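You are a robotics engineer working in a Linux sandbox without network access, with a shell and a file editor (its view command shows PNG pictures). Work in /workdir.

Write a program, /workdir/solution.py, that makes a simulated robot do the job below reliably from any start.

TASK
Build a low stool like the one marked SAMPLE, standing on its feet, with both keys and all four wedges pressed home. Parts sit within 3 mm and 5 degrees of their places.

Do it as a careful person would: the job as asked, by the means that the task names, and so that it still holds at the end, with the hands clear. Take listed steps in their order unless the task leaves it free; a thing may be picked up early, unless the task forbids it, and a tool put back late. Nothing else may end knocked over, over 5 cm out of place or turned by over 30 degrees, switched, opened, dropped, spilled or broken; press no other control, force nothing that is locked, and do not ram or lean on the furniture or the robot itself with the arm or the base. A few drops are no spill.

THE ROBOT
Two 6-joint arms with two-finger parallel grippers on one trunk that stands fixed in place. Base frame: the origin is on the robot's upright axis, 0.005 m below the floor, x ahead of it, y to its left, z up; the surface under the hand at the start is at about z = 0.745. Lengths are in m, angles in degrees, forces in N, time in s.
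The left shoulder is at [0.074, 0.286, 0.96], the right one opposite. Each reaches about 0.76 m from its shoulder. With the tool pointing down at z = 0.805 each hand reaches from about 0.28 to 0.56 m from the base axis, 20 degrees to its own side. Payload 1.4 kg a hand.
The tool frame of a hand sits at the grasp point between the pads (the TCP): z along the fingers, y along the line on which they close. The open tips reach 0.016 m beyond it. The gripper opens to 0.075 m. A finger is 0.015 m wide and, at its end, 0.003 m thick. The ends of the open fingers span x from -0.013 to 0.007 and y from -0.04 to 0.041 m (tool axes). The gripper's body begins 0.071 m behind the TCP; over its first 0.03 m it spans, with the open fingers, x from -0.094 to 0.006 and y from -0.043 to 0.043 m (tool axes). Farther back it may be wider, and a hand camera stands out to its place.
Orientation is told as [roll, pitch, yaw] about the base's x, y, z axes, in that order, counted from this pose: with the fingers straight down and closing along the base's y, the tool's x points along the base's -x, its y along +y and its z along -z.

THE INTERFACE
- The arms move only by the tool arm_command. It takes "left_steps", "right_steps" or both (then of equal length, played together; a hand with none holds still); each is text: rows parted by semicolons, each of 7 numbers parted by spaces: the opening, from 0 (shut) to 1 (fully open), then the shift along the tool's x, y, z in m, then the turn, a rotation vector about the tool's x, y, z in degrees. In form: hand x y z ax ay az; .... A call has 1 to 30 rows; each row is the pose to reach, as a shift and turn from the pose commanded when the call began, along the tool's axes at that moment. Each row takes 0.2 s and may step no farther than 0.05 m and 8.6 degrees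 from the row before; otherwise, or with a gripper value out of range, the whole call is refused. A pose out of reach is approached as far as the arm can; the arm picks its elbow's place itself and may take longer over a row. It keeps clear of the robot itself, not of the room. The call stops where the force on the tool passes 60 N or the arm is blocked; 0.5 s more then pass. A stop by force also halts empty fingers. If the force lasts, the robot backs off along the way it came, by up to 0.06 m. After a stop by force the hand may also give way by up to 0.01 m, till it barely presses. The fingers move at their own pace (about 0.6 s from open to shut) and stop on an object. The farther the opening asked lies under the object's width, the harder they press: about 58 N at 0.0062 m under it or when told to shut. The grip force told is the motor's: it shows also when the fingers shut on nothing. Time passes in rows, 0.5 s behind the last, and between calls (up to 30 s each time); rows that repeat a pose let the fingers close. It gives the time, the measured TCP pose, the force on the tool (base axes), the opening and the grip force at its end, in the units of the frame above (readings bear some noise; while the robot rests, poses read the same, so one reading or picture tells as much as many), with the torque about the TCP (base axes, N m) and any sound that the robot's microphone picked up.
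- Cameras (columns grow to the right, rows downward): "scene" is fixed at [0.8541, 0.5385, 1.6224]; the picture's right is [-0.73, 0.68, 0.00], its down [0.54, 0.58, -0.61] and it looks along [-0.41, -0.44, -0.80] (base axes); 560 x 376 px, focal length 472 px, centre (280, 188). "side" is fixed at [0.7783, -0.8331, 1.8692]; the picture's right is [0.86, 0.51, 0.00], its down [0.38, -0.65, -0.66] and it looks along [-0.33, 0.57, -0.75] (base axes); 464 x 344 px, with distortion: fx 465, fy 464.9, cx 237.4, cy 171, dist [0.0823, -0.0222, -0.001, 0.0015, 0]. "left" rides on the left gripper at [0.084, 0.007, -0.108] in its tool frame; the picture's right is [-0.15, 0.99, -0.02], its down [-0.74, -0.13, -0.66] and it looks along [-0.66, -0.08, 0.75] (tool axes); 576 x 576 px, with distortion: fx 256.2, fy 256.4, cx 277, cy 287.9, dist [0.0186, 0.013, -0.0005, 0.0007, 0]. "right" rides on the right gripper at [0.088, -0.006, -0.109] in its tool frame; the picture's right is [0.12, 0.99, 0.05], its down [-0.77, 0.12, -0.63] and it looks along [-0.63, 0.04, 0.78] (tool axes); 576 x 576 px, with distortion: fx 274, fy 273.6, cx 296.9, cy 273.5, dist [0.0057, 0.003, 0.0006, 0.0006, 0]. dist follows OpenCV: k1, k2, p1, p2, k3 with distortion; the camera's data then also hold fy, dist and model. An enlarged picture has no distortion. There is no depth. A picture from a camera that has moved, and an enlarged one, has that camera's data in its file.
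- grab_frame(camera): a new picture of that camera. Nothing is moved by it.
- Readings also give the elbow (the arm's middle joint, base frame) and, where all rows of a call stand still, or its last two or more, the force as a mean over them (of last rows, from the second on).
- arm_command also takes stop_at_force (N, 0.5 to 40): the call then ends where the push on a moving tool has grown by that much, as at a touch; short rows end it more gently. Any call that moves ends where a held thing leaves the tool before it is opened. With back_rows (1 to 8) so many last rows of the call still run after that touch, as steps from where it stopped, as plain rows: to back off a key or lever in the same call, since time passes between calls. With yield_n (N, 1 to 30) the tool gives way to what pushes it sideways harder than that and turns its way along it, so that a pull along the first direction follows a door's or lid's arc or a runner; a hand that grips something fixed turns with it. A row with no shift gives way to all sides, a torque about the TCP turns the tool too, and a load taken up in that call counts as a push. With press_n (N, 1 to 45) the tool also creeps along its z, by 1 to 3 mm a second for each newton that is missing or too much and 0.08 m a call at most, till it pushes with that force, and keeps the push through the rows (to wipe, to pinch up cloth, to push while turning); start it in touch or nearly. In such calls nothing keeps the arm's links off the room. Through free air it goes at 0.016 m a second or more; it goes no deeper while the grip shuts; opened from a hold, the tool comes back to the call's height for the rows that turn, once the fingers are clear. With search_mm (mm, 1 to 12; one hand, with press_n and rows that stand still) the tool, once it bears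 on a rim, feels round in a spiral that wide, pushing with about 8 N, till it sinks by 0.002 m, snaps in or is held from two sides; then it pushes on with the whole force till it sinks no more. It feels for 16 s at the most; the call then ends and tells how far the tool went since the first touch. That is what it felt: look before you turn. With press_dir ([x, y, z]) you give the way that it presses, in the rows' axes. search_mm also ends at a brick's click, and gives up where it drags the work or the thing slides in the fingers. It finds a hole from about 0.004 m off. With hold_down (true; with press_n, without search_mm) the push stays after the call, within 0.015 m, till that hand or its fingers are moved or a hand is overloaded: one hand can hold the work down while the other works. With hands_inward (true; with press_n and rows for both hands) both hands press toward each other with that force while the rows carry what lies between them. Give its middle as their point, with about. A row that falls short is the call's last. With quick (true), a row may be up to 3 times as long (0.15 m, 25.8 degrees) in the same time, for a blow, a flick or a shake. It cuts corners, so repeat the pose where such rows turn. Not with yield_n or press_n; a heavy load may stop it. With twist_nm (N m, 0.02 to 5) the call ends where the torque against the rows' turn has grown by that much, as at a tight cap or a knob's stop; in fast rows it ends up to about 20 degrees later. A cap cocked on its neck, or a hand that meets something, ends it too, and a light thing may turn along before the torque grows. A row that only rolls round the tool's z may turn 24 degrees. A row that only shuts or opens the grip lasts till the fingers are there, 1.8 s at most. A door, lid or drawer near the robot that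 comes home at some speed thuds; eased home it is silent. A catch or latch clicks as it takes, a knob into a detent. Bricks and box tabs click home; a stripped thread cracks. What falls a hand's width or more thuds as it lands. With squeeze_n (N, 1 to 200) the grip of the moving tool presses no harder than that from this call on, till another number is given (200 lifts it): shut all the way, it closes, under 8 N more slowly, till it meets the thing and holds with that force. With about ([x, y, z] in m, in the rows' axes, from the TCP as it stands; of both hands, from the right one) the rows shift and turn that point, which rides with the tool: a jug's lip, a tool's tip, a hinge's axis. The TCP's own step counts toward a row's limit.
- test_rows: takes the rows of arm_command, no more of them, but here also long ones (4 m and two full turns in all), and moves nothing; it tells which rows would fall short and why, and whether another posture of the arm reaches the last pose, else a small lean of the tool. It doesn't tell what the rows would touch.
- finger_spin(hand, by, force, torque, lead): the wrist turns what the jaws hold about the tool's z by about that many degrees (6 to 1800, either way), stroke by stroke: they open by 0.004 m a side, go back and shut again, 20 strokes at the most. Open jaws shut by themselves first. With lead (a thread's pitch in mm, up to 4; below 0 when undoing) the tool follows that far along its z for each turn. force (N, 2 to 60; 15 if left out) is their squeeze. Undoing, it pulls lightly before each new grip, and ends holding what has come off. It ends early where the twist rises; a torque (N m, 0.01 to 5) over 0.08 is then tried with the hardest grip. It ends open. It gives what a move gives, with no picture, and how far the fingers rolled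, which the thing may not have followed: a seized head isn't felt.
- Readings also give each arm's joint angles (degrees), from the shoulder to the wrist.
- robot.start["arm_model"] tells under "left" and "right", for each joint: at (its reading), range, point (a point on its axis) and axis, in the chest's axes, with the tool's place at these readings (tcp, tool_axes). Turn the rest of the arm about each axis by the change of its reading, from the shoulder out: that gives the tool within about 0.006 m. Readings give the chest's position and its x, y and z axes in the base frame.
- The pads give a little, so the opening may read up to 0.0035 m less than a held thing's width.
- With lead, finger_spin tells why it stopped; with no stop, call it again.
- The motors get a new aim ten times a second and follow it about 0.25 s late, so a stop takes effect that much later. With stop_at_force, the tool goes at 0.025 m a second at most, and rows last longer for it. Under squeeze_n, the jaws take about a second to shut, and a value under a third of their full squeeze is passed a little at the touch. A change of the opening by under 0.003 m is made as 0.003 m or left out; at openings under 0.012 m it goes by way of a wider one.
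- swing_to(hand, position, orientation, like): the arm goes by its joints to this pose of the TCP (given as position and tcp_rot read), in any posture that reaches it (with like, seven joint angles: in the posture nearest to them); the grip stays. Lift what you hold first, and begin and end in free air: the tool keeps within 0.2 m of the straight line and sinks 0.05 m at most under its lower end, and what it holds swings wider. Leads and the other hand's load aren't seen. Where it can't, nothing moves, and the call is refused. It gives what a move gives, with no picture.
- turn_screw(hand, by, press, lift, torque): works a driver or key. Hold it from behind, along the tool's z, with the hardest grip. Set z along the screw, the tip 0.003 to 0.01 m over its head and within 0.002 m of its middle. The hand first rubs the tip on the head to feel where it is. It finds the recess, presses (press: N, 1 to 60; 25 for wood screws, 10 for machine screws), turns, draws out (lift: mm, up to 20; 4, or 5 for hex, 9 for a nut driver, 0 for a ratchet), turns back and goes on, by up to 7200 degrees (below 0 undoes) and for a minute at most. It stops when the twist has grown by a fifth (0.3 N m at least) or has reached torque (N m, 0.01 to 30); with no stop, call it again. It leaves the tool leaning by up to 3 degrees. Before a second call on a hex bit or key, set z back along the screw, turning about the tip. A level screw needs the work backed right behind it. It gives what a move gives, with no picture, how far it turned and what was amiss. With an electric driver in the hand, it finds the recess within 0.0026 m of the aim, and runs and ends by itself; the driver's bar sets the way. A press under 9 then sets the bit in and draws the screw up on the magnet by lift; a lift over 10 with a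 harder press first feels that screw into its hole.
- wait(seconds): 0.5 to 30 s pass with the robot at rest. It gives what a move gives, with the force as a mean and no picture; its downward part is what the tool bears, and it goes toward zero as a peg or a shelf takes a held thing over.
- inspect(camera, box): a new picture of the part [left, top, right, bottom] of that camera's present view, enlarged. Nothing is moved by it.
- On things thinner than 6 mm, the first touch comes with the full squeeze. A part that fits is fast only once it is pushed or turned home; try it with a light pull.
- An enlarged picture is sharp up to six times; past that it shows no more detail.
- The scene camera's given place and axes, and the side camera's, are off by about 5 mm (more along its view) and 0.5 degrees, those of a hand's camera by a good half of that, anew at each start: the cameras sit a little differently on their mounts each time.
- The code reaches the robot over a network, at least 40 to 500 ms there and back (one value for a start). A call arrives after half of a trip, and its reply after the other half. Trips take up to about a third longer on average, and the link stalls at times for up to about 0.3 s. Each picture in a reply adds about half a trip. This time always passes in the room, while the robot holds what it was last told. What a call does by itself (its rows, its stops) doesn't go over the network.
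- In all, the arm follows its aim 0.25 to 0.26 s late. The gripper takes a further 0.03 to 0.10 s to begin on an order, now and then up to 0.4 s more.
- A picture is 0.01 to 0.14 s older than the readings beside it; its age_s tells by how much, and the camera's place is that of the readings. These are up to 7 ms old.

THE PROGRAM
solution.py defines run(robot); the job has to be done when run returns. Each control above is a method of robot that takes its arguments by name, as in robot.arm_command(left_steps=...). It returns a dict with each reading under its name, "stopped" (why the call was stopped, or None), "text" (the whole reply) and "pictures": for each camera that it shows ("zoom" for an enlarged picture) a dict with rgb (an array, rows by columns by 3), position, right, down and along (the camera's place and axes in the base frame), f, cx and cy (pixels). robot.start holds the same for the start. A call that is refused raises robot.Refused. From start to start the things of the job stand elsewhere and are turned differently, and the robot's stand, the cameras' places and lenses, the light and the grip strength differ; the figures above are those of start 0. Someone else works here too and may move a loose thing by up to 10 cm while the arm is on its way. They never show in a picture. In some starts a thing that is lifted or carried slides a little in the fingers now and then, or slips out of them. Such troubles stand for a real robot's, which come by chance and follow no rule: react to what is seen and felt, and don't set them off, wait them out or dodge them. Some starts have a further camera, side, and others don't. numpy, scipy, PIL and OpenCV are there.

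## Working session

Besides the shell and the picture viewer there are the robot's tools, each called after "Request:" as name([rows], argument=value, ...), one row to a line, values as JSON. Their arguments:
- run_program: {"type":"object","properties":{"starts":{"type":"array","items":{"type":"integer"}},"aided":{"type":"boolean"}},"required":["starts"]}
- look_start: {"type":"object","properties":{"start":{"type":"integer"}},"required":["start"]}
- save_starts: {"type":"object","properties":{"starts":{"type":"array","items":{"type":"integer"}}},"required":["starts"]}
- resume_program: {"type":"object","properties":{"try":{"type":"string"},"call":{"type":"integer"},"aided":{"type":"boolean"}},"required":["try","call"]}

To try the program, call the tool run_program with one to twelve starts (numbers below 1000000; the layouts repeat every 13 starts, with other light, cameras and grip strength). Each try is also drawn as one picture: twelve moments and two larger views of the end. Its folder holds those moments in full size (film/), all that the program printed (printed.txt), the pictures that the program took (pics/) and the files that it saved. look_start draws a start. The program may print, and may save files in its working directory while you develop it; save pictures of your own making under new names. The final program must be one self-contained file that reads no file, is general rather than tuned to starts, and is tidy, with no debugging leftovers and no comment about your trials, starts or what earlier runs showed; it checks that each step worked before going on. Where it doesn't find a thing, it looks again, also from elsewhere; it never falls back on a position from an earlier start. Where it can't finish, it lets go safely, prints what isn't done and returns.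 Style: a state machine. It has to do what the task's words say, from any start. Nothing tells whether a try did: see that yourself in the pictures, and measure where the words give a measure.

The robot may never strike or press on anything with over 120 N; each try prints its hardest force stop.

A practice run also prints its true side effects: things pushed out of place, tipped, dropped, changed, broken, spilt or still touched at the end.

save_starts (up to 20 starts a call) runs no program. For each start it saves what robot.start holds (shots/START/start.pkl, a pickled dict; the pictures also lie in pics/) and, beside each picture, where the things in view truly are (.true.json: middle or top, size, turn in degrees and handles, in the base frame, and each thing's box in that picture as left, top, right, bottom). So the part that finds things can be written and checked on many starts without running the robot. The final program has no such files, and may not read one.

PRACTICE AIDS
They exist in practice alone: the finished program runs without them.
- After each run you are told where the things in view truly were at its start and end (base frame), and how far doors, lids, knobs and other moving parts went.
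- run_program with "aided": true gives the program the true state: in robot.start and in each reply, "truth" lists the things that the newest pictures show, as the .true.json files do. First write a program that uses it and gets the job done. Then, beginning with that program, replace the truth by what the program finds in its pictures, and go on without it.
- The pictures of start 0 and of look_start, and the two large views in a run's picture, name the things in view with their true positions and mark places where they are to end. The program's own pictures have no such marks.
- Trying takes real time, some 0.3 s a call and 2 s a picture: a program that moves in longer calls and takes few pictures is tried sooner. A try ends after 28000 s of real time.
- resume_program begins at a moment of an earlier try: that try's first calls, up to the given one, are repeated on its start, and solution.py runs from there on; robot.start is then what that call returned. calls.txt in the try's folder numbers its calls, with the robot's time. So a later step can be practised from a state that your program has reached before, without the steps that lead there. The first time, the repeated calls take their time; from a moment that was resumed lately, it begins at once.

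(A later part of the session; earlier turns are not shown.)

```bash
cd /workdir && cat src/f_rig.py src/c_parts.py
```

```text
# ----------------------------------------------------------------------------
# The robot as a whole: looking, and moving without touching what it shouldn't
# ----------------------------------------------------------------------------


TOUCH = 10.0  # an upward force beyond what the joints' friction makes up


class Setback(Exception):
    """A step didn't go as planned, perhaps because some thing isn't where it was; the job takes stock and tries again."""

    def __init__(self, text, thing=None):
        super().__init__(text)
        self.thing = thing


def straight(arm, A, B, step):
    """Joint angles along the straight way from one tool pose to another, or None if it leaves the reach."""
    count = int(max(distance(A, B), angle_between(A, B) * 0.004) / step) + 1
    poses = np.array([blend(A, B, t) for t in np.arange(1, count + 1) / count])
    return inverse(arm.hand, poses) if arm.leeway(poses).min() > -3 else None


def between(start, goal, step=0.015):
    """Evenly spaced joint angles from start to goal."""
    span = np.abs(goal - start) @ np.radians([0.55, 0.5, 0.4, 0.3, 0.25, 0.15])
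    return np.linspace(start, goal, int(span / step) + 2)[1:]


def displaced(arm, q, shift):
    """Joint angles that shift the tool, leaning it outward if its reach calls for that."""
    frames = joint_frames(arm.hand, q)
    axis = np.cross(unit((frames[-1, :3, 3] - frames[0, :3, 3]) * (1, 1, 0)), Z)
    for tilt in (0, 15, 30, 45):
        moved = pose(frames[-1, :3, 3] + shift, rot(axis, tilt) @ frames[-1, :3, :3])
        if arm.leeway(moved) > 2:
            return inverse(arm.hand, moved)
    return q


class Rig:
    def __init__(self, robot):
        self.robot = robot
        self.scene = Scene(0.96, 0.03)
        self.bench = self.scene.add(Node("bench", None, pose((0, 0, 0.74))), (0.001, 0.001, 10), 0.001)
        self.arms = {hand: Arm(robot, self.scene, hand) for hand in HANDS}
        self.cameras = {hand: arm.camera for hand, arm in self.arms.items()}
        for name, data in robot.start["pictures"].items():
            if name not in HANDS:
                self.cameras[name] = self.scene.add(Node(name, None, camera_pose(data)), (5, 5, 8), 0.5)
        self.fixed_cameras = [name for name in self.cameras if name not in HANDS]
        self.trunk = Solid(trunk_shape(), 1.0, np.eye(4))
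        self.random = np.random.default_rng(1)
        self.heard = ""

    def free_arms(self):
        return [arm for arm in self.arms.values() if arm.load is None]

    # -- looking -------------------------------------------------------------

    def picture(self, name, point=None, span=0.1):
        """A view from a camera; with a point, enlarged to show a span around it."""
        if point is None:
            data = self.robot.grab_frame(camera=name)["pictures"][name]
        else:
            lens = self.robot.start["pictures"][name]
            size = np.array(lens["rgb"].shape[1::-1])
            x, y, depth = apply(inv(self.cameras[name].world()), point)
            depth = max(depth, 0.03)
            half = size / 2 * np.clip(span * lens["f"] / depth / size.min(), 1 / 6, 0.95)
            middle = np.clip((lens["cx"] + lens["f"] * x / depth, lens["cy"] + lens["f"] * y / depth), half, size - half)
            corners = [int(v) for v in (*(middle - half), *(middle + half))]
            data = self.robot.inspect(camera=name, box=corners)["pictures"]["zoom"]
        if name in self.arms:
            self.arms[name].sense_picture(data)
        return View(data, self.cameras[name])

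    def sees(self, name, point, span):
        """Whether a camera has a view of what lies round a point, with no arm in the way."""
        view = View(self.robot.start["pictures"][name], self.cameras[name])
        around = point + span / 5 * np.vstack([np.eye(3), -np.eye(3)])
        local = apply(inv(view.camera.world()), around)
        pixels = view.project(local)
        return np.sum(view.inside(pixels, 5) & (local[:, 2] > 0.03) & (self.scene.cast(view, pixels)[0] > local[:, 2] - span / 2)) >= 2

    def vantages(self, point, span, count):
        """Free hands with poses above all things, from which they see round a point in directions far apart."""
        things, around = self.things(), point + span / 5 * np.vstack([np.eye(3), -np.eye(3)[:2], np.zeros(3)])
        options = []
        for arm in self.free_arms():
            draws = self.random.uniform((-0.3, -0.3, -180, -20), (0.3, 0.3, 180, 70), (1500, 4))
            tools = np.array([tool_pose((*point[:2] + (x, y), self.floor() + 0.22), yaw, tilt) for x, y, yaw, tilt in draws])
            for T in tools[arm.leeway(tools) > 8]:
                camera = T @ arm.camera.T
                sight = point - camera[:3, 3]
                if unit(sight) @ camera[:3, 2] > 0.8 and self.room(arm, [inverse(arm.hand, T)], FULL_OPENING, things)[0] > 0.015:
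                    own = [Solid(shape, size, poses[0]) for (shape, size, poses), _ in arm.hand_bodies(T[None], FULL_OPENING)]
                    depths = np.min([shape.cast(apply(inv(U), camera[:3, 3]) / size, (around - camera[:3, 3]) @ U[:3, :3] / size)[0]
                                     for shape, size, U in things + own], axis=0)
                    options.append((np.mean(depths > 0.95) - np.linalg.norm(sight), arm, T, unit(sight)))
        chosen = []
        while options and len(chosen) < count:
            chosen.append(max(options, key=lambda option: option[0] + min([np.linalg.norm(option[3] - other[3]) for other in chosen] + [0.8])))
        return [(arm, T) for _, arm, T, _ in chosen]

    def fit(self, views, suspects=(), loosen=None):
        """Fit the scene to some views; a suspect is taken to have moved only if that clearly suits them better."""
        scene = self.scene
        before, prior = scene.snapshot(), scene.cov.copy()
        report = scene.fit(views)
        for node in suspects:
            share, weight = report.get(node, (1, 0))
            if share < 0.93:
                after, cov = scene.snapshot(), scene.cov
                scene.restore(before)
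                scene.cov = prior.copy()
                loosen(node)
                wider = scene.cov.copy()
                other = scene.fit(views)
                if DEBUG: DEBUG.moved(self,node,report,other,after)
                if other.get(node, (0, 0))[0] > share + 0.04 + 1.5 / weight:
                    report, prior = other, wider
                else:
                    scene.restore(after)
                    scene.cov = cov
        for arm in self.arms.values():
            arm.locate(arm.q)
        return report

    # -- room ----------------------------------------------------------------

    def floor(self):
        return self.bench.T[2, 3]

    def things(self, without=()):
        """The solids of all things that no hand carries, but for some."""
        away = set(without) | {arm.tool for arm in self.arms.values()}
        return [self.scene.solid(node) for node in self.scene.nodes
                if node.shape is not None and node.stuff != "robot" and away.isdisjoint(node.chain())]

    def carried(self, arm):
        """The solids that ride with a hand, in its tool's axes."""
        return [self.scene.solid(node, inv(arm.tool.T) @ node.world()) for node in self.scene.nodes
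                if node.tracked and arm.tool in node.chain()]

    def partner(self, arm):
        """The solids of the other arm and of what it carries."""
        other = self.arms["left" if arm.hand == "right" else "right"]
        loads = [Solid(shape, size, other.tool.T @ T) for shape, size, T in self.carried(other)]
        return other.solids(other.joints(), other.width) + loads

    def room(self, arm, path, opening, obstacles, carried=(), limit=0.02):
        """The gap between an arm and the obstacles, the bench and the trunk at each of some joint angles."""
        result = np.full(len(path), limit)
        for body, extra in arm.bodies(path, opening, carried):
            others = obstacles if body.shape is arm.links[0].shape else obstacles + [self.trunk]
            gaps = np.minimum(clearances(body, others, limit + extra), heights(body) - self.floor())
            result = np.minimum(result, gaps - extra)
        return result

    def route(self, arm, goal):
        """Joint angles that lead an arm freely to a goal, or None."""
        hand, start = arm.hand, arm.joints()
        obstacles, carried = self.things() + self.partner(arm), self.carried(arm)
        opening = arm.gripped if arm.load else max(arm.width, arm.grip * FULL_OPENING)
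        ends = [forward(hand, q) for q in (start, goal)]
        at_ends = self.room(arm, [start, goal], opening, obstacles, carried, 0.03)

        def is_free(a, b, margin):
            path = between(a, b)
            for part in (path[2::5], path):
                tools = [forward(hand, q) for q in part]
                need = np.min([[gap - 0.002 + 0.15 * distance(T, end) for T in tools] for gap, end in zip(at_ends, ends)], axis=0)
                if len(part) and np.any(self.room(arm, part, opening, obstacles, carried, margin) < np.minimum(need, margin) - 1e-6):
                    return False
            return True

        for margin in (0.025, 0.012):
            for level in min(T[2, 3] for T in ends) + np.array([0, 0.04, 0.08, 0.12, 0.17, 0.22, 0.28]):
                stops = [displaced(arm, q, (level - T[2, 3]) * Z) for q, T in zip((start, goal), ends) if level > T[2, 3]]
                legs = sorted(itertools.pairwise([start, *stops, goal]), key=lambda leg: -np.abs(leg[1] - leg[0]).sum())
                if all(is_free(a, b, margin) for a, b in legs):
                    return stops + [goal]
            shifts = self.random.normal((0, 0, 0.07), (0.06, 0.06, 0.05), (24, 3))
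            exits = [[far for far in (displaced(arm, q, shift) for shift in shifts) if is_free(q, far, margin)] or [q]
                     for q in (start, goal)]
            for attempt in range(50):
                first, last = (self.random.choice(options) for options in exits)
                middle = (first + last) / 2 + (attempt > 20) * self.random.normal((0, -20, 5, 0, 0, 0), (15, 15, 20, 20, 10, 30))
                if leeway(middle) > 8 and is_free(first, middle, margin) and is_free(middle, last, margin):
                    return [first, middle, last, goal]
        return None

    # -- moving --------------------------------------------------------------

    def sense(self, reply):
        self.heard += str(reply.get("heard", ""))
        for arm in self.arms.values():
            arm.sense(reply)

    def play(self, plans, hold=0, **options):
        """Send each arm's rows, then hold the last ones; a stop on the way is a setback."""
        count = max(map(len, plans.values())) + hold
        for first in range(0, count, 30):
            span = range(first, min(first + 30, count))
            parts = {arm: [rows[min(i, len(rows) - 1)] for i in span] for arm, rows in plans.items()}
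            reply = self.robot.arm_command(**{arm.hand + "_steps": arm.text(rows) for arm, rows in parts.items()}, **options)
            self.sense(reply)
            for arm, rows in parts.items():
                arm.aim, arm.lean = (arm.q, 0 * arm.lean) if reply["stopped"] else rows[-1]
            if reply["stopped"]:
                raise Setback(reply["stopped"])

    def travel(self, arm, T):
        """Take a tool through free air to a pose."""
        goal, arm.way_out = inverse(arm.hand, T), None
        stops = self.route(arm, goal) if arm.leeway(T) > -1 else None
        if stops is None:
            raise Setback("no free way for the %s arm" % arm.hand)
        self.play({arm: arm.rows([q for stop in stops for q in (stop, stop)])}, 2)
        arm.trim(0.8)

    def line(self, arm, poses, step, leads=()):
        """Rows that take a tool straight through some poses."""
        legs = [straight(arm, A, B, step) for A, B in zip([arm.tool.T, *poses], poses)]
        if any(leg is None for leg in legs):
            raise Setback("a pose is beyond the %s arm's reach" % arm.hand)
        leads = itertools.pairwise([arm.lead, *(leads or np.zeros((len(legs), 6)))])
        return arm.rows(np.vstack(legs), np.vstack([np.linspace(*pair, len(leg) + 1)[1:] for pair, leg in zip(leads, legs)]))

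    def glide(self, arm, *poses, step=0.012, leads=()):
        self.play({arm: self.line(arm, poses, step, leads)}, 2)

    def glide_both(self, goals, step):
        """Move both tools straight to their poses, each with a lead, arriving together."""
        plans = {arm: self.line(arm, [T], step, [lead]) for arm, (T, lead) in goals.items()}
        count = max(map(len, plans.values()))
        self.play({arm: [rows[i * len(rows) // count] for i in range(count)] for arm, rows in plans.items()}, 2)

    def settle(self, arm, T, tolerance, points=None, tries=4):
        """In free air, repeat a move till the tool, or what it brings to some points, is within a tolerance."""
        points = np.atleast_2d(T[:3, 3] if points is None else points)
        for attempt in range(tries):
            if arm.force[2] > TOUCH:
                raise Setback("the %s hand bears on something" % arm.hand)
            arm.trim(1 / (attempt + 1.6))
            miss = np.linalg.norm(apply(arm.tool.T @ inv(T), points) - points, axis=1).max()
            if miss < tolerance and angle_between(arm.tool.T, T) < 0.8:
                return
            self.glide(arm, T)

    def sink(self, arm, point, level, limit):
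        """Bear down step by step, not sideways, to a height of the tool or up to a force; return the height reached."""
        start, idle, force = arm.tool.T, arm.force[2], 0.0
        for _ in range(20):
            reached = arm.tool.T[2, 3] + force / FLEX
            if force > limit or reached < level + 0.0005:
                break
            depth = start[2, 3] - arm.tool.T[2, 3] + np.clip(0.6 * (reached - level), 0.001, 0.005)
            self.glide(arm, lifted(start, -depth), step=0.002, leads=[arm.yielding(-force * Z, point)])
            force = max(arm.force[2] - idle, 0.0)
            if DEBUG: print('      sink left %.1f force %s'%(1000*(arm.tool.T[2, 3]+force/FLEX-level),arm.force),'side',(arm.tool.T-start)[:2,3]*1000)
        return reached

    def press(self, arm, point, forces):
        """Push straight down with one force after the other till something snaps home; tell whether it did."""
        start, self.heard = arm.tool.T, ""
        for force in forces:
            self.glide(arm, lifted(start, arm.tool.T[2, 3] - start[2, 3]), step=0.002, leads=[arm.yielding(-force * Z, point)])
            if DEBUG: print('      press %d force %s'%(force,arm.force),'moved',(arm.tool.T-start)[:3,3]*1000)
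            if "snap" in self.heard or arm.force[2] > max(forces):
                break
        return "snap" in self.heard

    def relax(self, *arms):
        """Take the load off some tools without moving them."""
        for rebound in (0.35, 0.0):
            self.play({arm: [(aim, 0 * arm.lean) for aim in np.linspace(arm.aim, arm.q + rebound * (arm.q - arm.aim), 5)[1:]]
                       for arm in arms}, 2)
        for arm in arms:
            arm.lead = np.zeros(6)

    def set_grip(self, arm, opening, hold=3):
        arm.grip = min(1.0, opening / FULL_OPENING)
        self.play({arm: [(arm.aim, arm.lean)]}, hold)


# ----------------------------------------------------------------------------
# The stool's parts, the racks and the robot, in millimetres at scale 1.
# In the stool's frame x runs along the stretcher, y across and z up from the bench.
# ----------------------------------------------------------------------------


def make_part_shapes():
    def prong(side):
        levels = ((10, 0.4, 15, 114), (10, 2.4, 15, 127.2), (8, 2.83, 13, 130))
        return loft(*[(-x, x, 34 + side * inner, 34 + side * outer, z) for x, inner, outer, z in levels])

    toe = np.vstack([box(-21, 21, 35.4, 66, 0, 24), box(-21, 21, 82, 82, 0, 12)[:4], [(21, 82, 0), (21, 82, 12)]])
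    nose = np.vstack([box(119, 137, -12, 12, 7, 37), [(141, y, z) for y in (-9.2, 9.2) for z in (9.8, 34.2)]])
    stub = loft((-8, 8, -33, 33, -18), (-10, 10, -35, 35, -15), (-10, 10, -35, 35, 0))
    pieces = {
        "foot": mirrored([np.unique(toe, axis=0)], Y) + mirrored([box(10.4, 21, -35.4, 35.4, 0, 24)], X)
        + [box(-10.4, 10.4, -35.4, 35.4, 0, 5)],
        "end": mirrored([box(-10, 10, 12.4, 63, 0, 110), box(-10, 10, 19, 49, 110, 114), prong(1), prong(-1)], Y)
        + [box(-10, 10, -12.4, 12.4, 0, 38.6), box(-10, 10, -12.4, 12.4, 69.4, 110), stub],
        "stretcher": [box(-85, 85, -12, 12, 0, 44)]
        + mirrored([box(85, 103, -12, 12, 7, 37), nose] + mirrored([box(103, 119, 5.4, 12, 7, 37)], Y), X),
        "board": [box(-84.6, 84.6, -28, 28, 0, 18)]
        + mirrored([box(105.4, 140, -28, 28, 0, 18)] + mirrored([box(84.6, 105.4, 15.4, 28, 0, 18)], Y), X),
        "key": [loft((-4.75, 4.75, -5, 5, 0), (-8.75, 8.75, -5, 5, 64))],
        "wedge": [loft((-9.5, 9.5, -0.65, 0.65, 0), (-9.5, 9.5, -3.63, 3.63, 36))],
        "end rack": [box(-65, 65, -52, 52, 0, 22)],
        "key rack": [box(-95, 95, -47.5, 47.5, 0, 22)],
        "racked ends": mirrored([box(30, 50, -63, 63, 0, 140)], X),
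    }
    trestle = [np.vstack(mirrored([toe], Y)) + (95, 0, 0), box(85, 105, -63, 63, 24, 134), box(105, 141, -12, 12, 63, 93),
               loft((105, 114.5, -5, 5, 57), (105, 122.5, -5, 5, 121))]
    seat = [box(-140, 140, 6, 62, 134, 152)] + mirrored([box(85, 105, 19, 49, 152, 154), box(85.5, 104.5, 31, 37, 154, 172)], X)
    pieces["sample"] = mirrored(trestle, X) + mirrored(seat, Y) + [box(-85, 85, -12, 12, 56, 100)]
    return {kind: Shape(solid) for kind, solid in pieces.items()}


SHAPES = make_part_shapes()
# The ways in which a part may rest, upright first.
RESTS = {"foot": [np.eye(3), rot(Y, 90), rot(Y, 180)], "board": [np.eye(3)], "stretcher": [np.eye(3), rot(X, 90)],
         "end": [np.eye(3), rot(Y, 90)], "key": [np.eye(3), rot(X, 90), rot(Y, 86.4)], "wedge": [np.eye(3), rot(X, 85.3)]}


def rest_of(kind, T):
    """Which of its rests a part at a pose is nearest to."""
    return int(np.argmax([R[2] @ T[2, :3] for R in RESTS[kind]]))


def lying_pose(shape, scale, rest):
    """The pose of a shape that rests in some way on the plane z = 0, its middle over the origin."""
    corners = shape.corners @ rest.T * scale
    low, high = corners.min(0), corners.max(0)
    return pose(-np.r_[(low + high)[:2] / 2, low[2]], rest)


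def half_turn(kind, scale, axis):
    """Half a turn of a part about its middle."""
    middle = SHAPES[kind].middle * scale
    return pose(middle, rot(axis, 180)) @ pose(-middle)


def plainest(kind, scale, T):
    """Of the poses in which a part looks the same, the one nearest to a listed rest."""
    twins = [T] + [T @ half_turn(kind, scale, axis) for axis in ((X, Y, Z) if kind in ("board", "stretcher") else (Z,))]
    return max(twins, key=lambda twin: max(R[2] @ twin[2, :3] for R in RESTS[kind]))


def drum(x, radius, z0, z1):
    ring = np.radians(np.arange(22.5, 360, 45))
    return np.array([(x + radius * math.cos(a), radius * math.sin(a), z) for a in ring for z in (z0, z1)])


def finger_shape(side):
    """One finger in tool axes, with its pad at y = 0."""
    levels = [(-4, 0, 2.2, 16), (-25, 0, 6.5, -9), (-44, 0.7, 14, -27), (-64, 1.3, 19.5, -40),
              (-95, 2, 25, -52), (-95, 2, 25, -70)]
    rings = [(back, 7, side * inner, side * outer, z) for back, inner, outer, z in levels]
    return Shape([loft(a, b) for a, b in zip(rings, rings[1:])], 0.005, creases=False)


def palm_shape(mount):
    """The gripper's body with its camera on a stalk, in tool axes."""
    lens = apply(pose(mount[:3, 3] * 1000, mount[:3, :3]), box(-11, 11, -11, 11, -21, 4))
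    _, y, z = lens.mean(0)
    stalk = box(-16, lens[:, 0].mean() - 8, min(y, 0) - 5, max(y, 0) + 5, z - 7, z + 3)
    return Shape([box(-95, 7, -43, 43, -88, -61), box(-94, -70, -18, 18, -107, -88), drum(-44, 32, -198, -88),
                  lens, stalk], 0.01, creases=False)


def link_shapes():
    """Upper arm, forearm and wrist, each in the frame of the joint that drives it."""
    return [Shape(pieces, 0.02, creases=False) for pieces in (
        [box(-40, 40, -45, 45, -40, 300)],
        [box(-92, 36, -42, 42, -38, 70), box(-92, -28, -36, 36, 70, 278)],
        [box(-34, 34, -36, 36, -32, 45), box(-98, -30, -32, 32, 20, 110)])]


def trunk_shape():
    return Shape([box(-110, 160, -450, 450, 815, 900), box(-80, 80, -80, 80, 0, 815), box(-90, 20, -50, 50, 900, 1500)]
                 + mirrored([box(10, 110, 250, 350, 900, 1000)], Y), 0.03, creases=False)
```

```bash
cd /workdir && cat src/h_plan.py
```

```text
# ----------------------------------------------------------------------------
# Choosing grasps, the building site and places to put parts aside
# ----------------------------------------------------------------------------

PAD = np.array([0.0015, 0.0, 0.010])
SPARE = 66  # how many millimetres the first end is drawn out till the second one stands
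MOVE = 2.5  # the cost of putting a part down and taking it up again


def both_ways(*values):
    return sorted({sign * value for value in values for sign in (1, -1)})


# For each kind: the axis on which the fingers close, the width there, and the pads' places with their costs.
PINCHES = {
    "foot": [(0, 42, [((0, y, 7), (y / 45) ** 2) for y in both_ways(0, 20, 40, 60)])],
    "board": [(1, 56, [((x, 0, 7), (x / 45) ** 2) for x in both_ways(0, 25, 50, 75, 120)])],
    "stretcher": [(1, 24, [((x, 0, 20), (x / 60) ** 2) for x in both_ways(0, 25, 50, 70, 125)]),
                  (2, 44, [((x, -3, 22), (x / 60) ** 2) for x in both_ways(0, 25, 50, 70)])],
    "end": [(0, 20, [((0, y, 90), (y / 45) ** 2) for y in both_ways(0, 25, 48)]),
            (1, 30, [((3, y, 119), 0.0) for y in both_ways(34)])],
    "key": [(1, 10, [((0, 0, 55), 0.0)]), (0, 16.5, [((0, 0, 57), 1.0)])],
    "wedge": [(0, 19, [((0, 0, 28), 0.0)]), (1, 6.6, [((0, 0, 31), 6.0)])],
}
TILTS = (-30, -15, 0, 8, 16, 24, 32, 40, 46, 52)
FLIPS = (np.eye(4), HALF_TURN)

Grasps = collections.namedtuple("Grasps", "T width cost")
Plan = collections.namedtuple("Plan", "arm flip grasp width opening way")


@functools.lru_cache(maxsize=64)
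def make_grasps(kind, scale, rest):
    """Tool poses in the frame of a part that rests in some way, with the widths between the pads and the costs."""
    found, finger = [], finger_shape(1)
    lie = lying_pose(SHAPES[kind], scale, RESTS[kind][rest])
    clear = 0.0023 if rest and kind in ("key", "wedge") else 0.0038
    for axis, width, places in PINCHES[kind]:
        if abs(lie[2, axis]) < 0.5:
            for (point, cost), side, tilt in itertools.product(places, (0, 180), TILTS + (-38,) * (rest > 0)):
                yaw = side + 90 * (abs(lie[0, axis]) > 0.5)
                T = tool_pose(apply(lie, np.array(point) * scale / 1000), yaw, tilt) @ pose(-PAD)
                rise = max(clear - apply(T, finger.corners)[:, 2].min(), 0)
                found.append((inv(lie) @ lifted(T, rise), width * scale / 1000, cost + (tilt / 32) ** 2))
    return Grasps(*(np.array([row[i] for row in found]).reshape(shape) for i, shape in enumerate(((-1, 4, 4), -1, -1))))


def make_pokes(kind, scale):
    """Tool poses in a key's or wedge's frame that put the shut fingertips on its head."""
    found = []
    for yaw, tilt, x in itertools.product((0, 90, 180, 270), TILTS, (0, -3, 3)):
        tip = (0.0015 + 0.0055 * np.sign(tilt), 0, 0.016)
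        T = tool_pose((x * scale / 1000, 0, SHAPES[kind].high[2] * scale), yaw, tilt) @ pose(np.negative(tip))
        found.append((T, 0.0, (x / 6) ** 2 + (tilt / 32) ** 2))
    return Grasps(*map(np.array, zip(*found)))


class Slot:
    """A place in the stool, in millimetres, with the offsets along which its part comes and the slot that hosts it."""

    def __init__(self, kind, place, *offsets, lean=0.0, host=None):
        self.kind, self.place, self.offsets, self.part = kind, np.array(place, float), np.array(offsets, float), None
        self.lean, self.host, self.pushes, self.snapped = lean, host, 0, False

    def home(self, scale):
        return pose(self.place * scale / 1000, rot(Y, self.lean))

    def way(self, scale):
        return np.array([self.home(scale) @ pose(offset * scale / 1000) for offset in self.offsets])


def make_slots():
    """The stool's places in the order of building."""
    feet = [Slot("foot", (x, 0, 0), (0, 0, 40), (0, 0, 0)) for x in (-95, 95)]
    first = Slot("end", (-95, 0, 24), (0, 0, 35), (0, 0, 0), host=feet[0])
    stretcher = Slot("stretcher", (0, 0, 56), (6, 0, 10), (-SPARE, 0, 0))
    second = Slot("end", (95, 0, 24), (0, 0, 35), (-24, 0, 0), (0, 0, 0), host=feet[1])
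    keys = [Slot("key", (109.8 * side, 0, 59.6), (0, 0, 44), (0, 0, 24), lean=3.6 * side, host=stretcher) for side in (-1, 1)]
    boards = [Slot("board", (0, y, 134), (0, 0, 32), (0, 0, 0)) for y in (-34, 34)]
    wedges = [Slot("wedge", (end.place[0], y, 138), (0, 0, 24), (0, 0, 6), host=end) for end in (first, second) for y in (-34, 34)]
    return [*feet, first, stretcher, second, *keys, *boards, *wedges]


def flat_poses(x, y, z, yaw):
    poses = np.tile(np.eye(4), (len(x), 1, 1))
    poses[:, :3, :3] = Rotation.from_rotvec(np.outer(yaw, Z), degrees=True).as_matrix()
    poses[:, 0, 3], poses[:, 1, 3], poses[:, 2, 3] = x, y, z
    return poses


def patch(low, high):
    """Points that cover a rectangle on the bench."""
    x, y = np.meshgrid(*(np.linspace(a, b, int((b - a) / 0.015) + 2) for a, b in zip(low[:2], high[:2])))
    return np.column_stack([x.ravel(), y.ravel(), np.zeros(x.size)])


def plan_gaps(points, poses, solids):
    """For each pose, how far the points stay from some solids as seen from above."""
    cell, origin = 0.002, WORK_AREA[0] - 0.2
    grid = np.ones(((WORK_AREA[1] + 0.2 - origin) / cell).astype(int)[::-1], np.uint8)
    for shape, size, T in solids:
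        corners = (apply(T, shape.corners * size)[:, :2] - origin) / cell
        cv2.fillConvexPoly(grid, cv2.convexHull(corners.round().astype(np.int32)), 0)
    moved = points @ poses[:, :2, :3].transpose(0, 2, 1) + poses[:, None, :2, 3]
    return lookup(cv2.distanceTransform(grid, cv2.DIST_L2, 5), (moved - origin) / cell).min(1) * cell


class Planner:
    def __init__(self, rig, parts, slots, edge):
        self.rig, self.scene, self.parts, self.slots, self.edge = rig, rig.scene, parts, slots, edge
        racked = np.mean([part.world()[:3, 3] for part in parts if part.kind not in LOOSE], axis=0)
        self.holder, self.builder = (rig.arms[hand] for hand in (HANDS if racked[1] < 0 else HANDS[::-1]))
        across = [apply(inv(edge) @ T, shape.corners * size)[:, 0] for shape, size, T in rig.things()]
        self.span = np.concatenate(across).min() - 0.03, np.concatenate(across).max() + 0.08
        self.stool = self.scene.add(Node("stool", rig.bench, np.eye(4)), 0, 0)
        self.holding = []

    @property
    def site(self):
        return self.stool.world()

    def grasps(self, kind, T=WORLD):
        return make_grasps(kind, round(self.scene.scale, 3), rest_of(kind, T))

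    def solid(self, kind, T):
        return Solid(SHAPES[kind], self.scene.scale, T)

    def arms_for(self, kind):
        return [self.builder] if kind in ("end", "stretcher") else [self.builder, self.holder]

    # -- grasps --------------------------------------------------------------

    def opening_for(self, arm, start, grasp, width, obstacles):
        """How far to open the fingers to come down freely on a grasp, or None."""
        path = inverse(arm.hand, np.array([lifted(start @ grasp, h) for h in (0, 0.012, 0.025, 0.045)]))
        for slack in (0.02, 0.012):
            opening = min(width + slack, FULL_OPENING)
            if self.rig.room(arm, path, opening, obstacles, limit=0.003).min() > 0.002:
                return opening
        return None

    def choose(self, kind, start, way, arms, obstacles, wary=(), flips=FLIPS):
        """The easiest plan to take a part, either way round, from a pose along a way; None if there is none.

        The arm stays clear of the obstacles, and well clear of the wary ones."""
        grasps, options = self.grasps(kind, start), []
        for arm, flip in itertools.product(arms, flips):
            poses = np.array([start, lifted(start, 0.045), *way @ flip])
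            strains = arm.strain(poses[:, None] @ grasps.T)
            costs = grasps.cost + strains[:2].max(0) + strains[2:].max(0)
            options += [(costs[g], arm, flip, flip @ grasps.T[g], grasps.width[g]) for g in np.flatnonzero(np.isfinite(costs))]
        best = np.inf, None
        for cost, arm, flip, grasp, width in sorted(options, key=lambda option: option[0])[:150]:
            path = inverse(arm.hand, way @ grasp)
            if cost < best[0] and self.rig.room(arm, path, width + 0.008, obstacles, limit=0.002).min() > 0.001:
                opening = self.opening_for(arm, start @ flip, grasp, width, [*obstacles, *wary, self.solid(kind, start)])
                gap = min(clearances(body, wary, 0.05).min() for body, _ in arm.bodies(path, width + 0.02))
                if opening and gap > 0.012 and cost + 40 * (0.05 - gap) < best[0]:
                    best = cost + 40 * (0.05 - gap), Plan(arm, flip, grasp, width, opening, way)
        return best[1]

    def poke(self, kind, way, obstacles):
        """The easiest plan to press a key or wedge along a way with the shut fingertips, or None."""
        pokes = make_pokes(kind, self.scene.scale)
        options = [(cost, arm, T) for arm in self.rig.arms.values()
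                   for cost, T in zip(pokes.cost + arm.strain(way[:, None] @ pokes.T).max(0), pokes.T) if np.isfinite(cost)]
        for _, arm, T in sorted(options, key=lambda option: option[0]):
            if self.rig.room(arm, inverse(arm.hand, way @ T), 0.0, obstacles, limit=0.003).min() > 0.0025:
                return Plan(arm, np.eye(4), T, 0.0, 0.0, way)
        return None

    def hand_costs(self, arm, grasps, poses, obstacles, slack):
        """The costs of grasps, infinite where the hand alone would touch obstacles at one of a part's poses."""
        costs = grasps.cost.copy()
        for width in np.unique(grasps.width):
            own = np.flatnonzero(grasps.width == width)
            for body, extra in arm.hand_bodies((poses[:, None] @ grasps.T[own]).reshape(-1, 4, 4), width + slack):
                gaps = np.minimum(clearances(body, obstacles, 0.006), heights(body) - self.rig.floor()) - extra
                costs[own[gaps.reshape(len(poses), -1).min(0) < 0.0015]] = np.inf
        return costs

    def taking_costs(self, arm, kind, grasps, start, obstacles):
        poses = np.array([start, lifted(start, 0.02), lifted(start, 0.045)])
        return (self.hand_costs(arm, grasps, poses, obstacles + [self.solid(kind, start)], 0.012)
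                + arm.strain(poses[::2, None] @ grasps.T).max(0))

    def twins(self, kind):
        """For each grasp, the one that it becomes when the part is turned by half a turn."""
        T = self.grasps(kind).T
        return np.abs((HALF_TURN @ T)[:, None] - T).sum((2, 3)).argmin(1)

    # -- the stages of the job, as they should come --------------------------

    def built(self, slot, site):
        """The solids of the stool just before a slot is filled."""
        scale, count = self.scene.scale, self.slots.index(slot)
        drawn = pose(-SPARE * scale / 1000 * X) if count in (3, 4) else np.eye(4)
        return [self.solid(other.kind, site @ (drawn if other.place[0] <= 0 else np.eye(4)) @ other.home(scale))
                for other in self.slots[:count]]

    def supply(self, kind, parts):
        """The parts of a kind in the order of their use, which begins on the holder's side."""
        shoulder = self.holder.links[0].T
        return sorted((part for part in parts if part.kind == kind), key=lambda part: distance(part.world(), shoulder))

    def waiting(self, slot, layout, part=None):
        """The solids around the stool just before a slot is filled, with the parts lying as a layout tells."""
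        count = self.slots.index(slot)
        kinds, gone = {other.kind for other in self.slots[count:]}, [other.part for other in self.slots[:count]] + [part]
        return self.rig.things(self.parts) + [self.solid(other.kind, T) for other, T in layout.items()
                                              if other.kind in kinds and other not in gone]

    def hold(self, slot, end, shift, obstacles):
        """A plan to take an end where it stands and bring it to its slot, shifted along the stool by some millimetres."""
        scale = self.scene.scale
        goal = self.site @ slot.home(scale) @ pose(shift * scale / 1000 * X)
        arm = self.holder if slot is self.slots[2] else self.builder
        return self.choose("end", end, np.array([end, goal]), [arm], obstacles, flips=FLIPS[:1])

    def delivery(self, part, start, slot, layout):
        """A plan that would take a part from a pose into a slot when its turn comes, or None."""
        scale = self.scene.scale
        obstacles = self.waiting(slot, layout, part) + self.built(slot, self.site)
        way = self.site @ slot.way(scale)
        wary = self.holding if slot in self.slots[3:5] else []
        return self.choose(part.kind, start, way, self.arms_for(part.kind), obstacles, wary)

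    # -- the site ------------------------------------------------------------

    def zone(self):
        """The rectangle, in the stool's frame, that building needs."""
        return np.array([(-141 - SPARE, -82, 0), (130, 82, 100)]) * self.scene.scale / 1000

    def on_bench(self, points, poses):
        """For each pose, how far the points lie within the bench's known part."""
        local = inv(self.edge) @ poses
        x, y = np.moveaxis(points @ local[:, :2, :3].transpose(0, 2, 1) + local[:, None, :2, 3], 2, 0)
        return np.minimum.reduce([y, x - self.span[0], self.span[1] - x]).min(1)

    def sites(self, layout):
        """Poses for the stool, the easiest first, judged by the arms' reach."""
        scale, floor = self.scene.scale, self.rig.floor()
        x, y, yaw = (axis.ravel() for axis in np.meshgrid(np.arange(0.2, 0.65, 0.015), np.arange(-0.3, 0.31, 0.015), np.arange(0, 360, 10)))
        sites = flat_poses(x, y, floor, yaw)
        feet = np.vstack([patch(*np.array([(x - 21, -82), (x + 21, 82)]) * scale / 1000) for x in (-95 - SPARE, 95)])
        sites = sites[self.on_bench(feet, sites) > 0]
        fixed = self.rig.things([part for part in self.parts if part.kind in LOOSE])
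        room = np.minimum(self.on_bench(feet, sites) + 0.012, plan_gaps(patch(*self.zone()), sites, fixed))
        sites, costs = sites[room > 0.015], 0.05 / room[room > 0.015]

        def reach(arm, tools, own):
            """At each site, the least cost among some sequences of tool poses."""
            usable = np.flatnonzero(np.isfinite(own))
            totals = [(own[usable] + arm.strain(part[:, None, None] @ tools[:, usable]).max(1)).min(1, initial=np.inf)
                      for part in np.array_split(sites, len(sites) // 300 + 1)]
            return np.concatenate(totals)

        origin = pose(floor * Z)
        for slot in sorted(self.slots, key=lambda slot: -slot.place[2]):
            grasps, way = self.grasps(slot.kind), slot.way(scale)
            tools, kin = way[[0, -1], None] @ grasps.T, self.supply(slot.kind, layout)
            if slot.kind not in LOOSE:
                kin = kin[[other for other in self.slots if other.kind == slot.kind].index(slot):]
            around = {part: T for part, T in layout.items() if part in kin or part.kind != slot.kind}
            options = []
            for arm in self.arms_for(slot.kind):
                placing = self.hand_costs(arm, grasps, origin @ way, self.built(slot, origin), 0.008)
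                taking = np.min([self.taking_costs(arm, slot.kind, grasps, layout[part], self.waiting(slot, around, part))
                                 for part in (kin if slot.kind in LOOSE else kin[:1])], axis=0)
                taking = np.minimum(taking, taking[self.twins(slot.kind)]) - grasps.cost
                options.append(reach(arm, tools, placing + (np.minimum(taking, MOVE) if slot.kind in LOOSE else taking)))
            costs = costs + np.min(options, axis=0)
            if slot is self.slots[2]:
                way = np.array([lifted(way[-1], 0.045), shifted(way[-1], -SPARE * scale / 1000 * X)])
                costs += reach(self.holder, way[:, None] @ grasps.T, grasps.cost)
            if slot.kind == "key":
                pokes, way = make_pokes("key", scale), np.array([lifted(slot.home(scale), h) for h in (0.045, 0)])
                own = self.hand_costs(self.builder, pokes, origin @ way, self.built(slot, origin), 0.0)
                costs += np.min([reach(arm, way[:, None] @ pokes.T, own) for arm in self.rig.arms.values()], axis=0)
            sites, costs = sites[np.isfinite(costs)], costs[np.isfinite(costs)]
            if DEBUG>1: print("   ",slot.kind,slot.place,len(sites))
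            if not len(sites):
                return []
        for part, T in layout.items():
            if part.kind in ("board", "stretcher"):
                costs += MOVE * (plan_gaps(patch(*self.zone()), sites, [self.solid(part.kind, T)]) < 0.02)
        if DEBUG: print('sites',len(sites),np.sort(costs)[:5])
        return sites[np.argsort(costs)]

    def choose_site(self):
        """Settle on the easiest site at which the whole job can be played through."""
        layout = {part: part.world() for part in self.parts}
        tried = []
        for site in self.sites(layout):
            if len(tried) < 40 and all(distance(site, T) > 0.025 or angle_between(site, T) > 15 for T in tried):
                tried.append(site)
                self.stool.T = lifted(site, -self.rig.floor())
                if self.rehearse(dict(layout)):
                    return site
        return None

    def rehearse(self, layout):
        scale, racked = self.scene.scale, {part: T for part, T in layout.items() if part.kind not in LOOSE}
        end = self.site @ self.slots[2].home(scale)
        hold = self.hold(self.slots[2], end, -SPARE, self.waiting(self.slots[2], racked))
        if hold is None:
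            return False
        self.holding = self.holder.solids(inverse(self.holder.hand, hold.way[-1] @ hold.grasp), hold.width)
        for slot in self.slots:
            kin = self.supply(slot.kind, racked)
            if kin:
                part = next((part for part in kin if self.delivery(part, racked[part], slot, racked)), None)
                if DEBUG and not part: print('  no delivery',slot.kind,slot.place)
                if part is None:
                    return False
                del racked[part]
        placed = {}
        for _ in range(12):
            if len(placed) == 2 and not self.unready(layout):
                return True
            move = self.next_move(layout, placed)
            if move is None:
                if DEBUG: print('  stuck',[p.kind for p in self.unready(layout)],len(placed))
                return False
            part, slot, plan = move
            layout[part] = plan.way[-1]
            if DEBUG: print('  move',part.kind,plan.arm.hand,'slot' if slot else 'aside',plan.way[-1][:2,3].round(2),round(yaw_of(plan.way[-1])),'tilt',round(180-tilt_of(plan.grasp)),'at',apply(plan.grasp,PAD)*1000); getattr(self,'log',[]).append((part,plan.way[-1]))
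            if slot:
                placed[part] = slot
        return False

    # -- readying the loose parts --------------------------------------------

    def zone_solid(self):
        return Solid(Shape([box(*(self.zone().T.ravel() * 1000))], creases=False), 1.0, self.site)

    def goals(self, kind):
        return [slot for slot in self.slots if slot.kind == kind and slot.part is None]

    def footprint(self, kind, T):
        """Points in a part's frame that cover what it covers of the bench at a pose."""
        R = RESTS[kind][rest_of(kind, T)]
        corners = SHAPES[kind].corners @ R.T * self.scene.scale
        return patch(corners.min(0), corners.max(0)) @ R

    def is_ready(self, part, T, layout, slots):
        """Whether a part lying at a pose is off the site and can later be taken from there to any of some slots."""
        return (plan_gaps(self.footprint(part.kind, T), T[None], [self.zone_solid()])[0] > 0.012
                and all(self.delivery(part, T, slot, layout) for slot in slots))

    def unready(self, layout):
        """The boards and the stretcher that have to be moved before the first end is stood up."""
        return [part for part, T in layout.items() if part.kind in ("board", "stretcher") and not self.slots[2].part
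                and not self.is_ready(part, T, layout, self.goals(part.kind))]

    def next_move(self, layout, placed):
        """The next (part, slot or None, plan) that clears the site or sets a foot on it; None if there is none."""
        unready = sorted(self.unready(layout), key=lambda part: part.kind != "stretcher")
        for part in unready:
            plan = self.aside(part, layout, self.goals(part.kind))
            if plan:
                return part, None, plan
        feet = [part for part in layout if part.kind == "foot" and part not in placed]
        for part in unready + feet:
            plan = self.tug(part, layout)
            if plan:
                return part, None, plan
        slots = [slot for slot in self.slots[:2] if slot not in placed.values()]
        for slot, part in itertools.product(slots, feet):
            way, others = self.site @ slot.way(self.scene.scale), self.waiting(self.slots[0], layout, part)
            if clearances(self.solid("foot", way[-1:]), others, 0.01)[0] > 0.008:
                plan = self.choose("foot", layout[part], way, self.rig.free_arms(), others)
                if plan:
                    return part, slot, plan
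        for part in feet:
            plan = self.aside(part, layout, slots)
            if plan:
                return part, None, plan
        return None

    def free_spots(self, kind, T, others):
        """Poses on the bench for a part lying as it does at a pose, with their crowding and their gap to the site."""
        lie = lying_pose(SHAPES[kind], self.scene.scale, RESTS[kind][rest_of(kind, T)])
        x, y, yaw = np.random.default_rng(2).uniform((0.2, -0.75, 0), (0.7, 0.75, 360), (12000, 3)).T
        spots, outline = flat_poses(x, y, self.rig.floor(), yaw) @ lie, self.footprint(kind, T)
        room = np.minimum(plan_gaps(outline, spots, others), self.on_bench(outline, spots) + 0.005)
        spots, room = spots[room > 0.018][:2500], room[room > 0.018][:2500]
        return spots, 0.05 / np.minimum(room, 0.08), plan_gaps(outline, spots, [self.zone_solid()])

    def parking(self, arm):
        """A free place on which a hand can set its load down."""
        part = arm.load
        spots, crowding, off_site = self.free_spots(part.kind, part.world(), self.rig.things() + self.rig.partner(arm))
        tools = spots @ inv(part.T)
        costs = crowding + (off_site < 0.02) + np.maximum(arm.strain(tools), arm.strain(lifted(tools, 0.04)))
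        for index in np.argsort(costs)[:100]:
            if np.isfinite(costs[index]) and self.is_passable(arm, spots[[index]]):
                return spots[index]
        raise Setback("there is no place to put the %s down" % part.kind)

    def is_passable(self, arm, way):
        """Whether a hand can take its load along a way as it holds it now."""
        tools = way @ inv(arm.load.T)
        return arm.leeway(tools).min() > 0 and self.rig.room(arm, inverse(arm.hand, tools), arm.gripped, self.rig.things()).min() > -0.002

    def aside(self, part, layout, slots):
        """A plan that puts a part where it can later be taken to its slot, or a step nearer to that."""
        scale, kind, start = self.scene.scale, part.kind, layout[part]
        grasps, arms = self.grasps(kind, start), self.rig.free_arms()
        if not len(grasps.T) or (kind not in LOOSE and not rest_of(kind, start)):
            return None
        others = self.waiting(self.slots[0], layout, part)
        spots, crowding, off_site = self.free_spots(kind, start, others)
        lying = {arm: grasps.cost + np.maximum(*(arm.strain(lifted(spots, h)[:, None] @ grasps.T) for h in (0, 0.045)))
                 for arm in self.rig.arms.values()}
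        bring = np.min([(lying[arm] + self.taking_costs(arm, kind, grasps, start, others)).min(1) for arm in arms], axis=0)
        onward = []
        for slot in slots:
            around, options = self.built(slot, self.site) + self.holding * (slot in self.slots[3:5]), []
            for arm, flip in itertools.product(self.arms_for(kind), FLIPS):
                way = self.site @ slot.way(scale) @ flip
                placing = self.hand_costs(arm, grasps, way, around, 0.008) + arm.strain(way[:, None] @ grasps.T).max(0)
                options.append((lying[arm] + placing).min(1))
            onward.append(np.min(options, axis=0))
        if kind == "foot":
            direct = np.min(onward, axis=0) + crowding
        else:
            direct = np.where(off_site > 0.022, np.max(onward, axis=0) + crowding + 0.05 / np.maximum(off_site, 0.01), np.inf)
        by_relay = crowding + np.min([(lying[arm] + (lying[arm] + direct[:, None]).min(0)).min(1) for arm in arms], axis=0)
        for final, costs in ((True, bring + direct), (False, bring + by_relay)):
            for index in np.argsort(costs)[:25]:
                spot = spots[index]
                if np.isfinite(costs[index]) and (kind == "foot" or not final or self.is_ready(part, spot, layout, slots)):
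                    plan = self.choose(kind, start, np.array([lifted(spot, 0.04), spot]), arms, others)
                    if plan:
                        return plan
        return None

    def tug(self, part, layout):
        """For a part that no hand can take squarely: a plan to take it askew, so that the closing fingers turn it."""
        kind, start, arms = part.kind, layout[part], self.rig.free_arms()
        grasps, others = self.grasps(kind, start), self.waiting(self.slots[0], layout, part)
        if any(np.isfinite(self.taking_costs(arm, kind, grasps, start, others)).any() for arm in arms):
            return None
        options = []
        for arm, skew, (grasp, width, cost) in itertools.product(arms, both_ways(10, 20, 30), zip(*grasps)):
            pivot = apply(start @ grasp, PAD)
            swung = np.array([pose(pivot, rot(Z, share * skew)) @ pose(-pivot) @ start for share in (0.3, 0.65, 1)])
            strain = arm.strain(np.array([swung[-1], lifted(swung[-1], 0.045)]) @ grasp).max()
            if np.isfinite(strain):
                options.append((cost + strain + (skew / 20) ** 2, arm, swung, grasp, width))
        for _, arm, swung, grasp, width in sorted(options, key=lambda option: option[0]):
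            path = inverse(arm.hand, np.array([lifted(swung[-1] @ grasp, h) for h in (0, 0.012, 0.025, 0.045)]))
            if (self.rig.room(arm, path, FULL_OPENING, others + [self.solid(kind, start)], limit=0.003).min() > 0.002
                    and clearances(self.solid(kind, swung), others, 0.01).min() > 0.006):
                inward = unit((arm.shoulder - start[:3, 3]) * (1, 1, 0))
                spots = np.array([shifted(swung[-1], pull * inward) for pull in (0.06, 0.03, 0.0)])
                free = (clearances(self.solid(kind, spots), others, 0.02) > 0.018) & (self.on_bench(self.footprint(kind, start), spots) > 0)
                spot = spots[free.argmax() if free.any() else -1]
                return Plan(arm, inv(start) @ swung[-1], grasp, width, FULL_OPENING, np.array([lifted(spot, 0.04), spot]))
        return None
```

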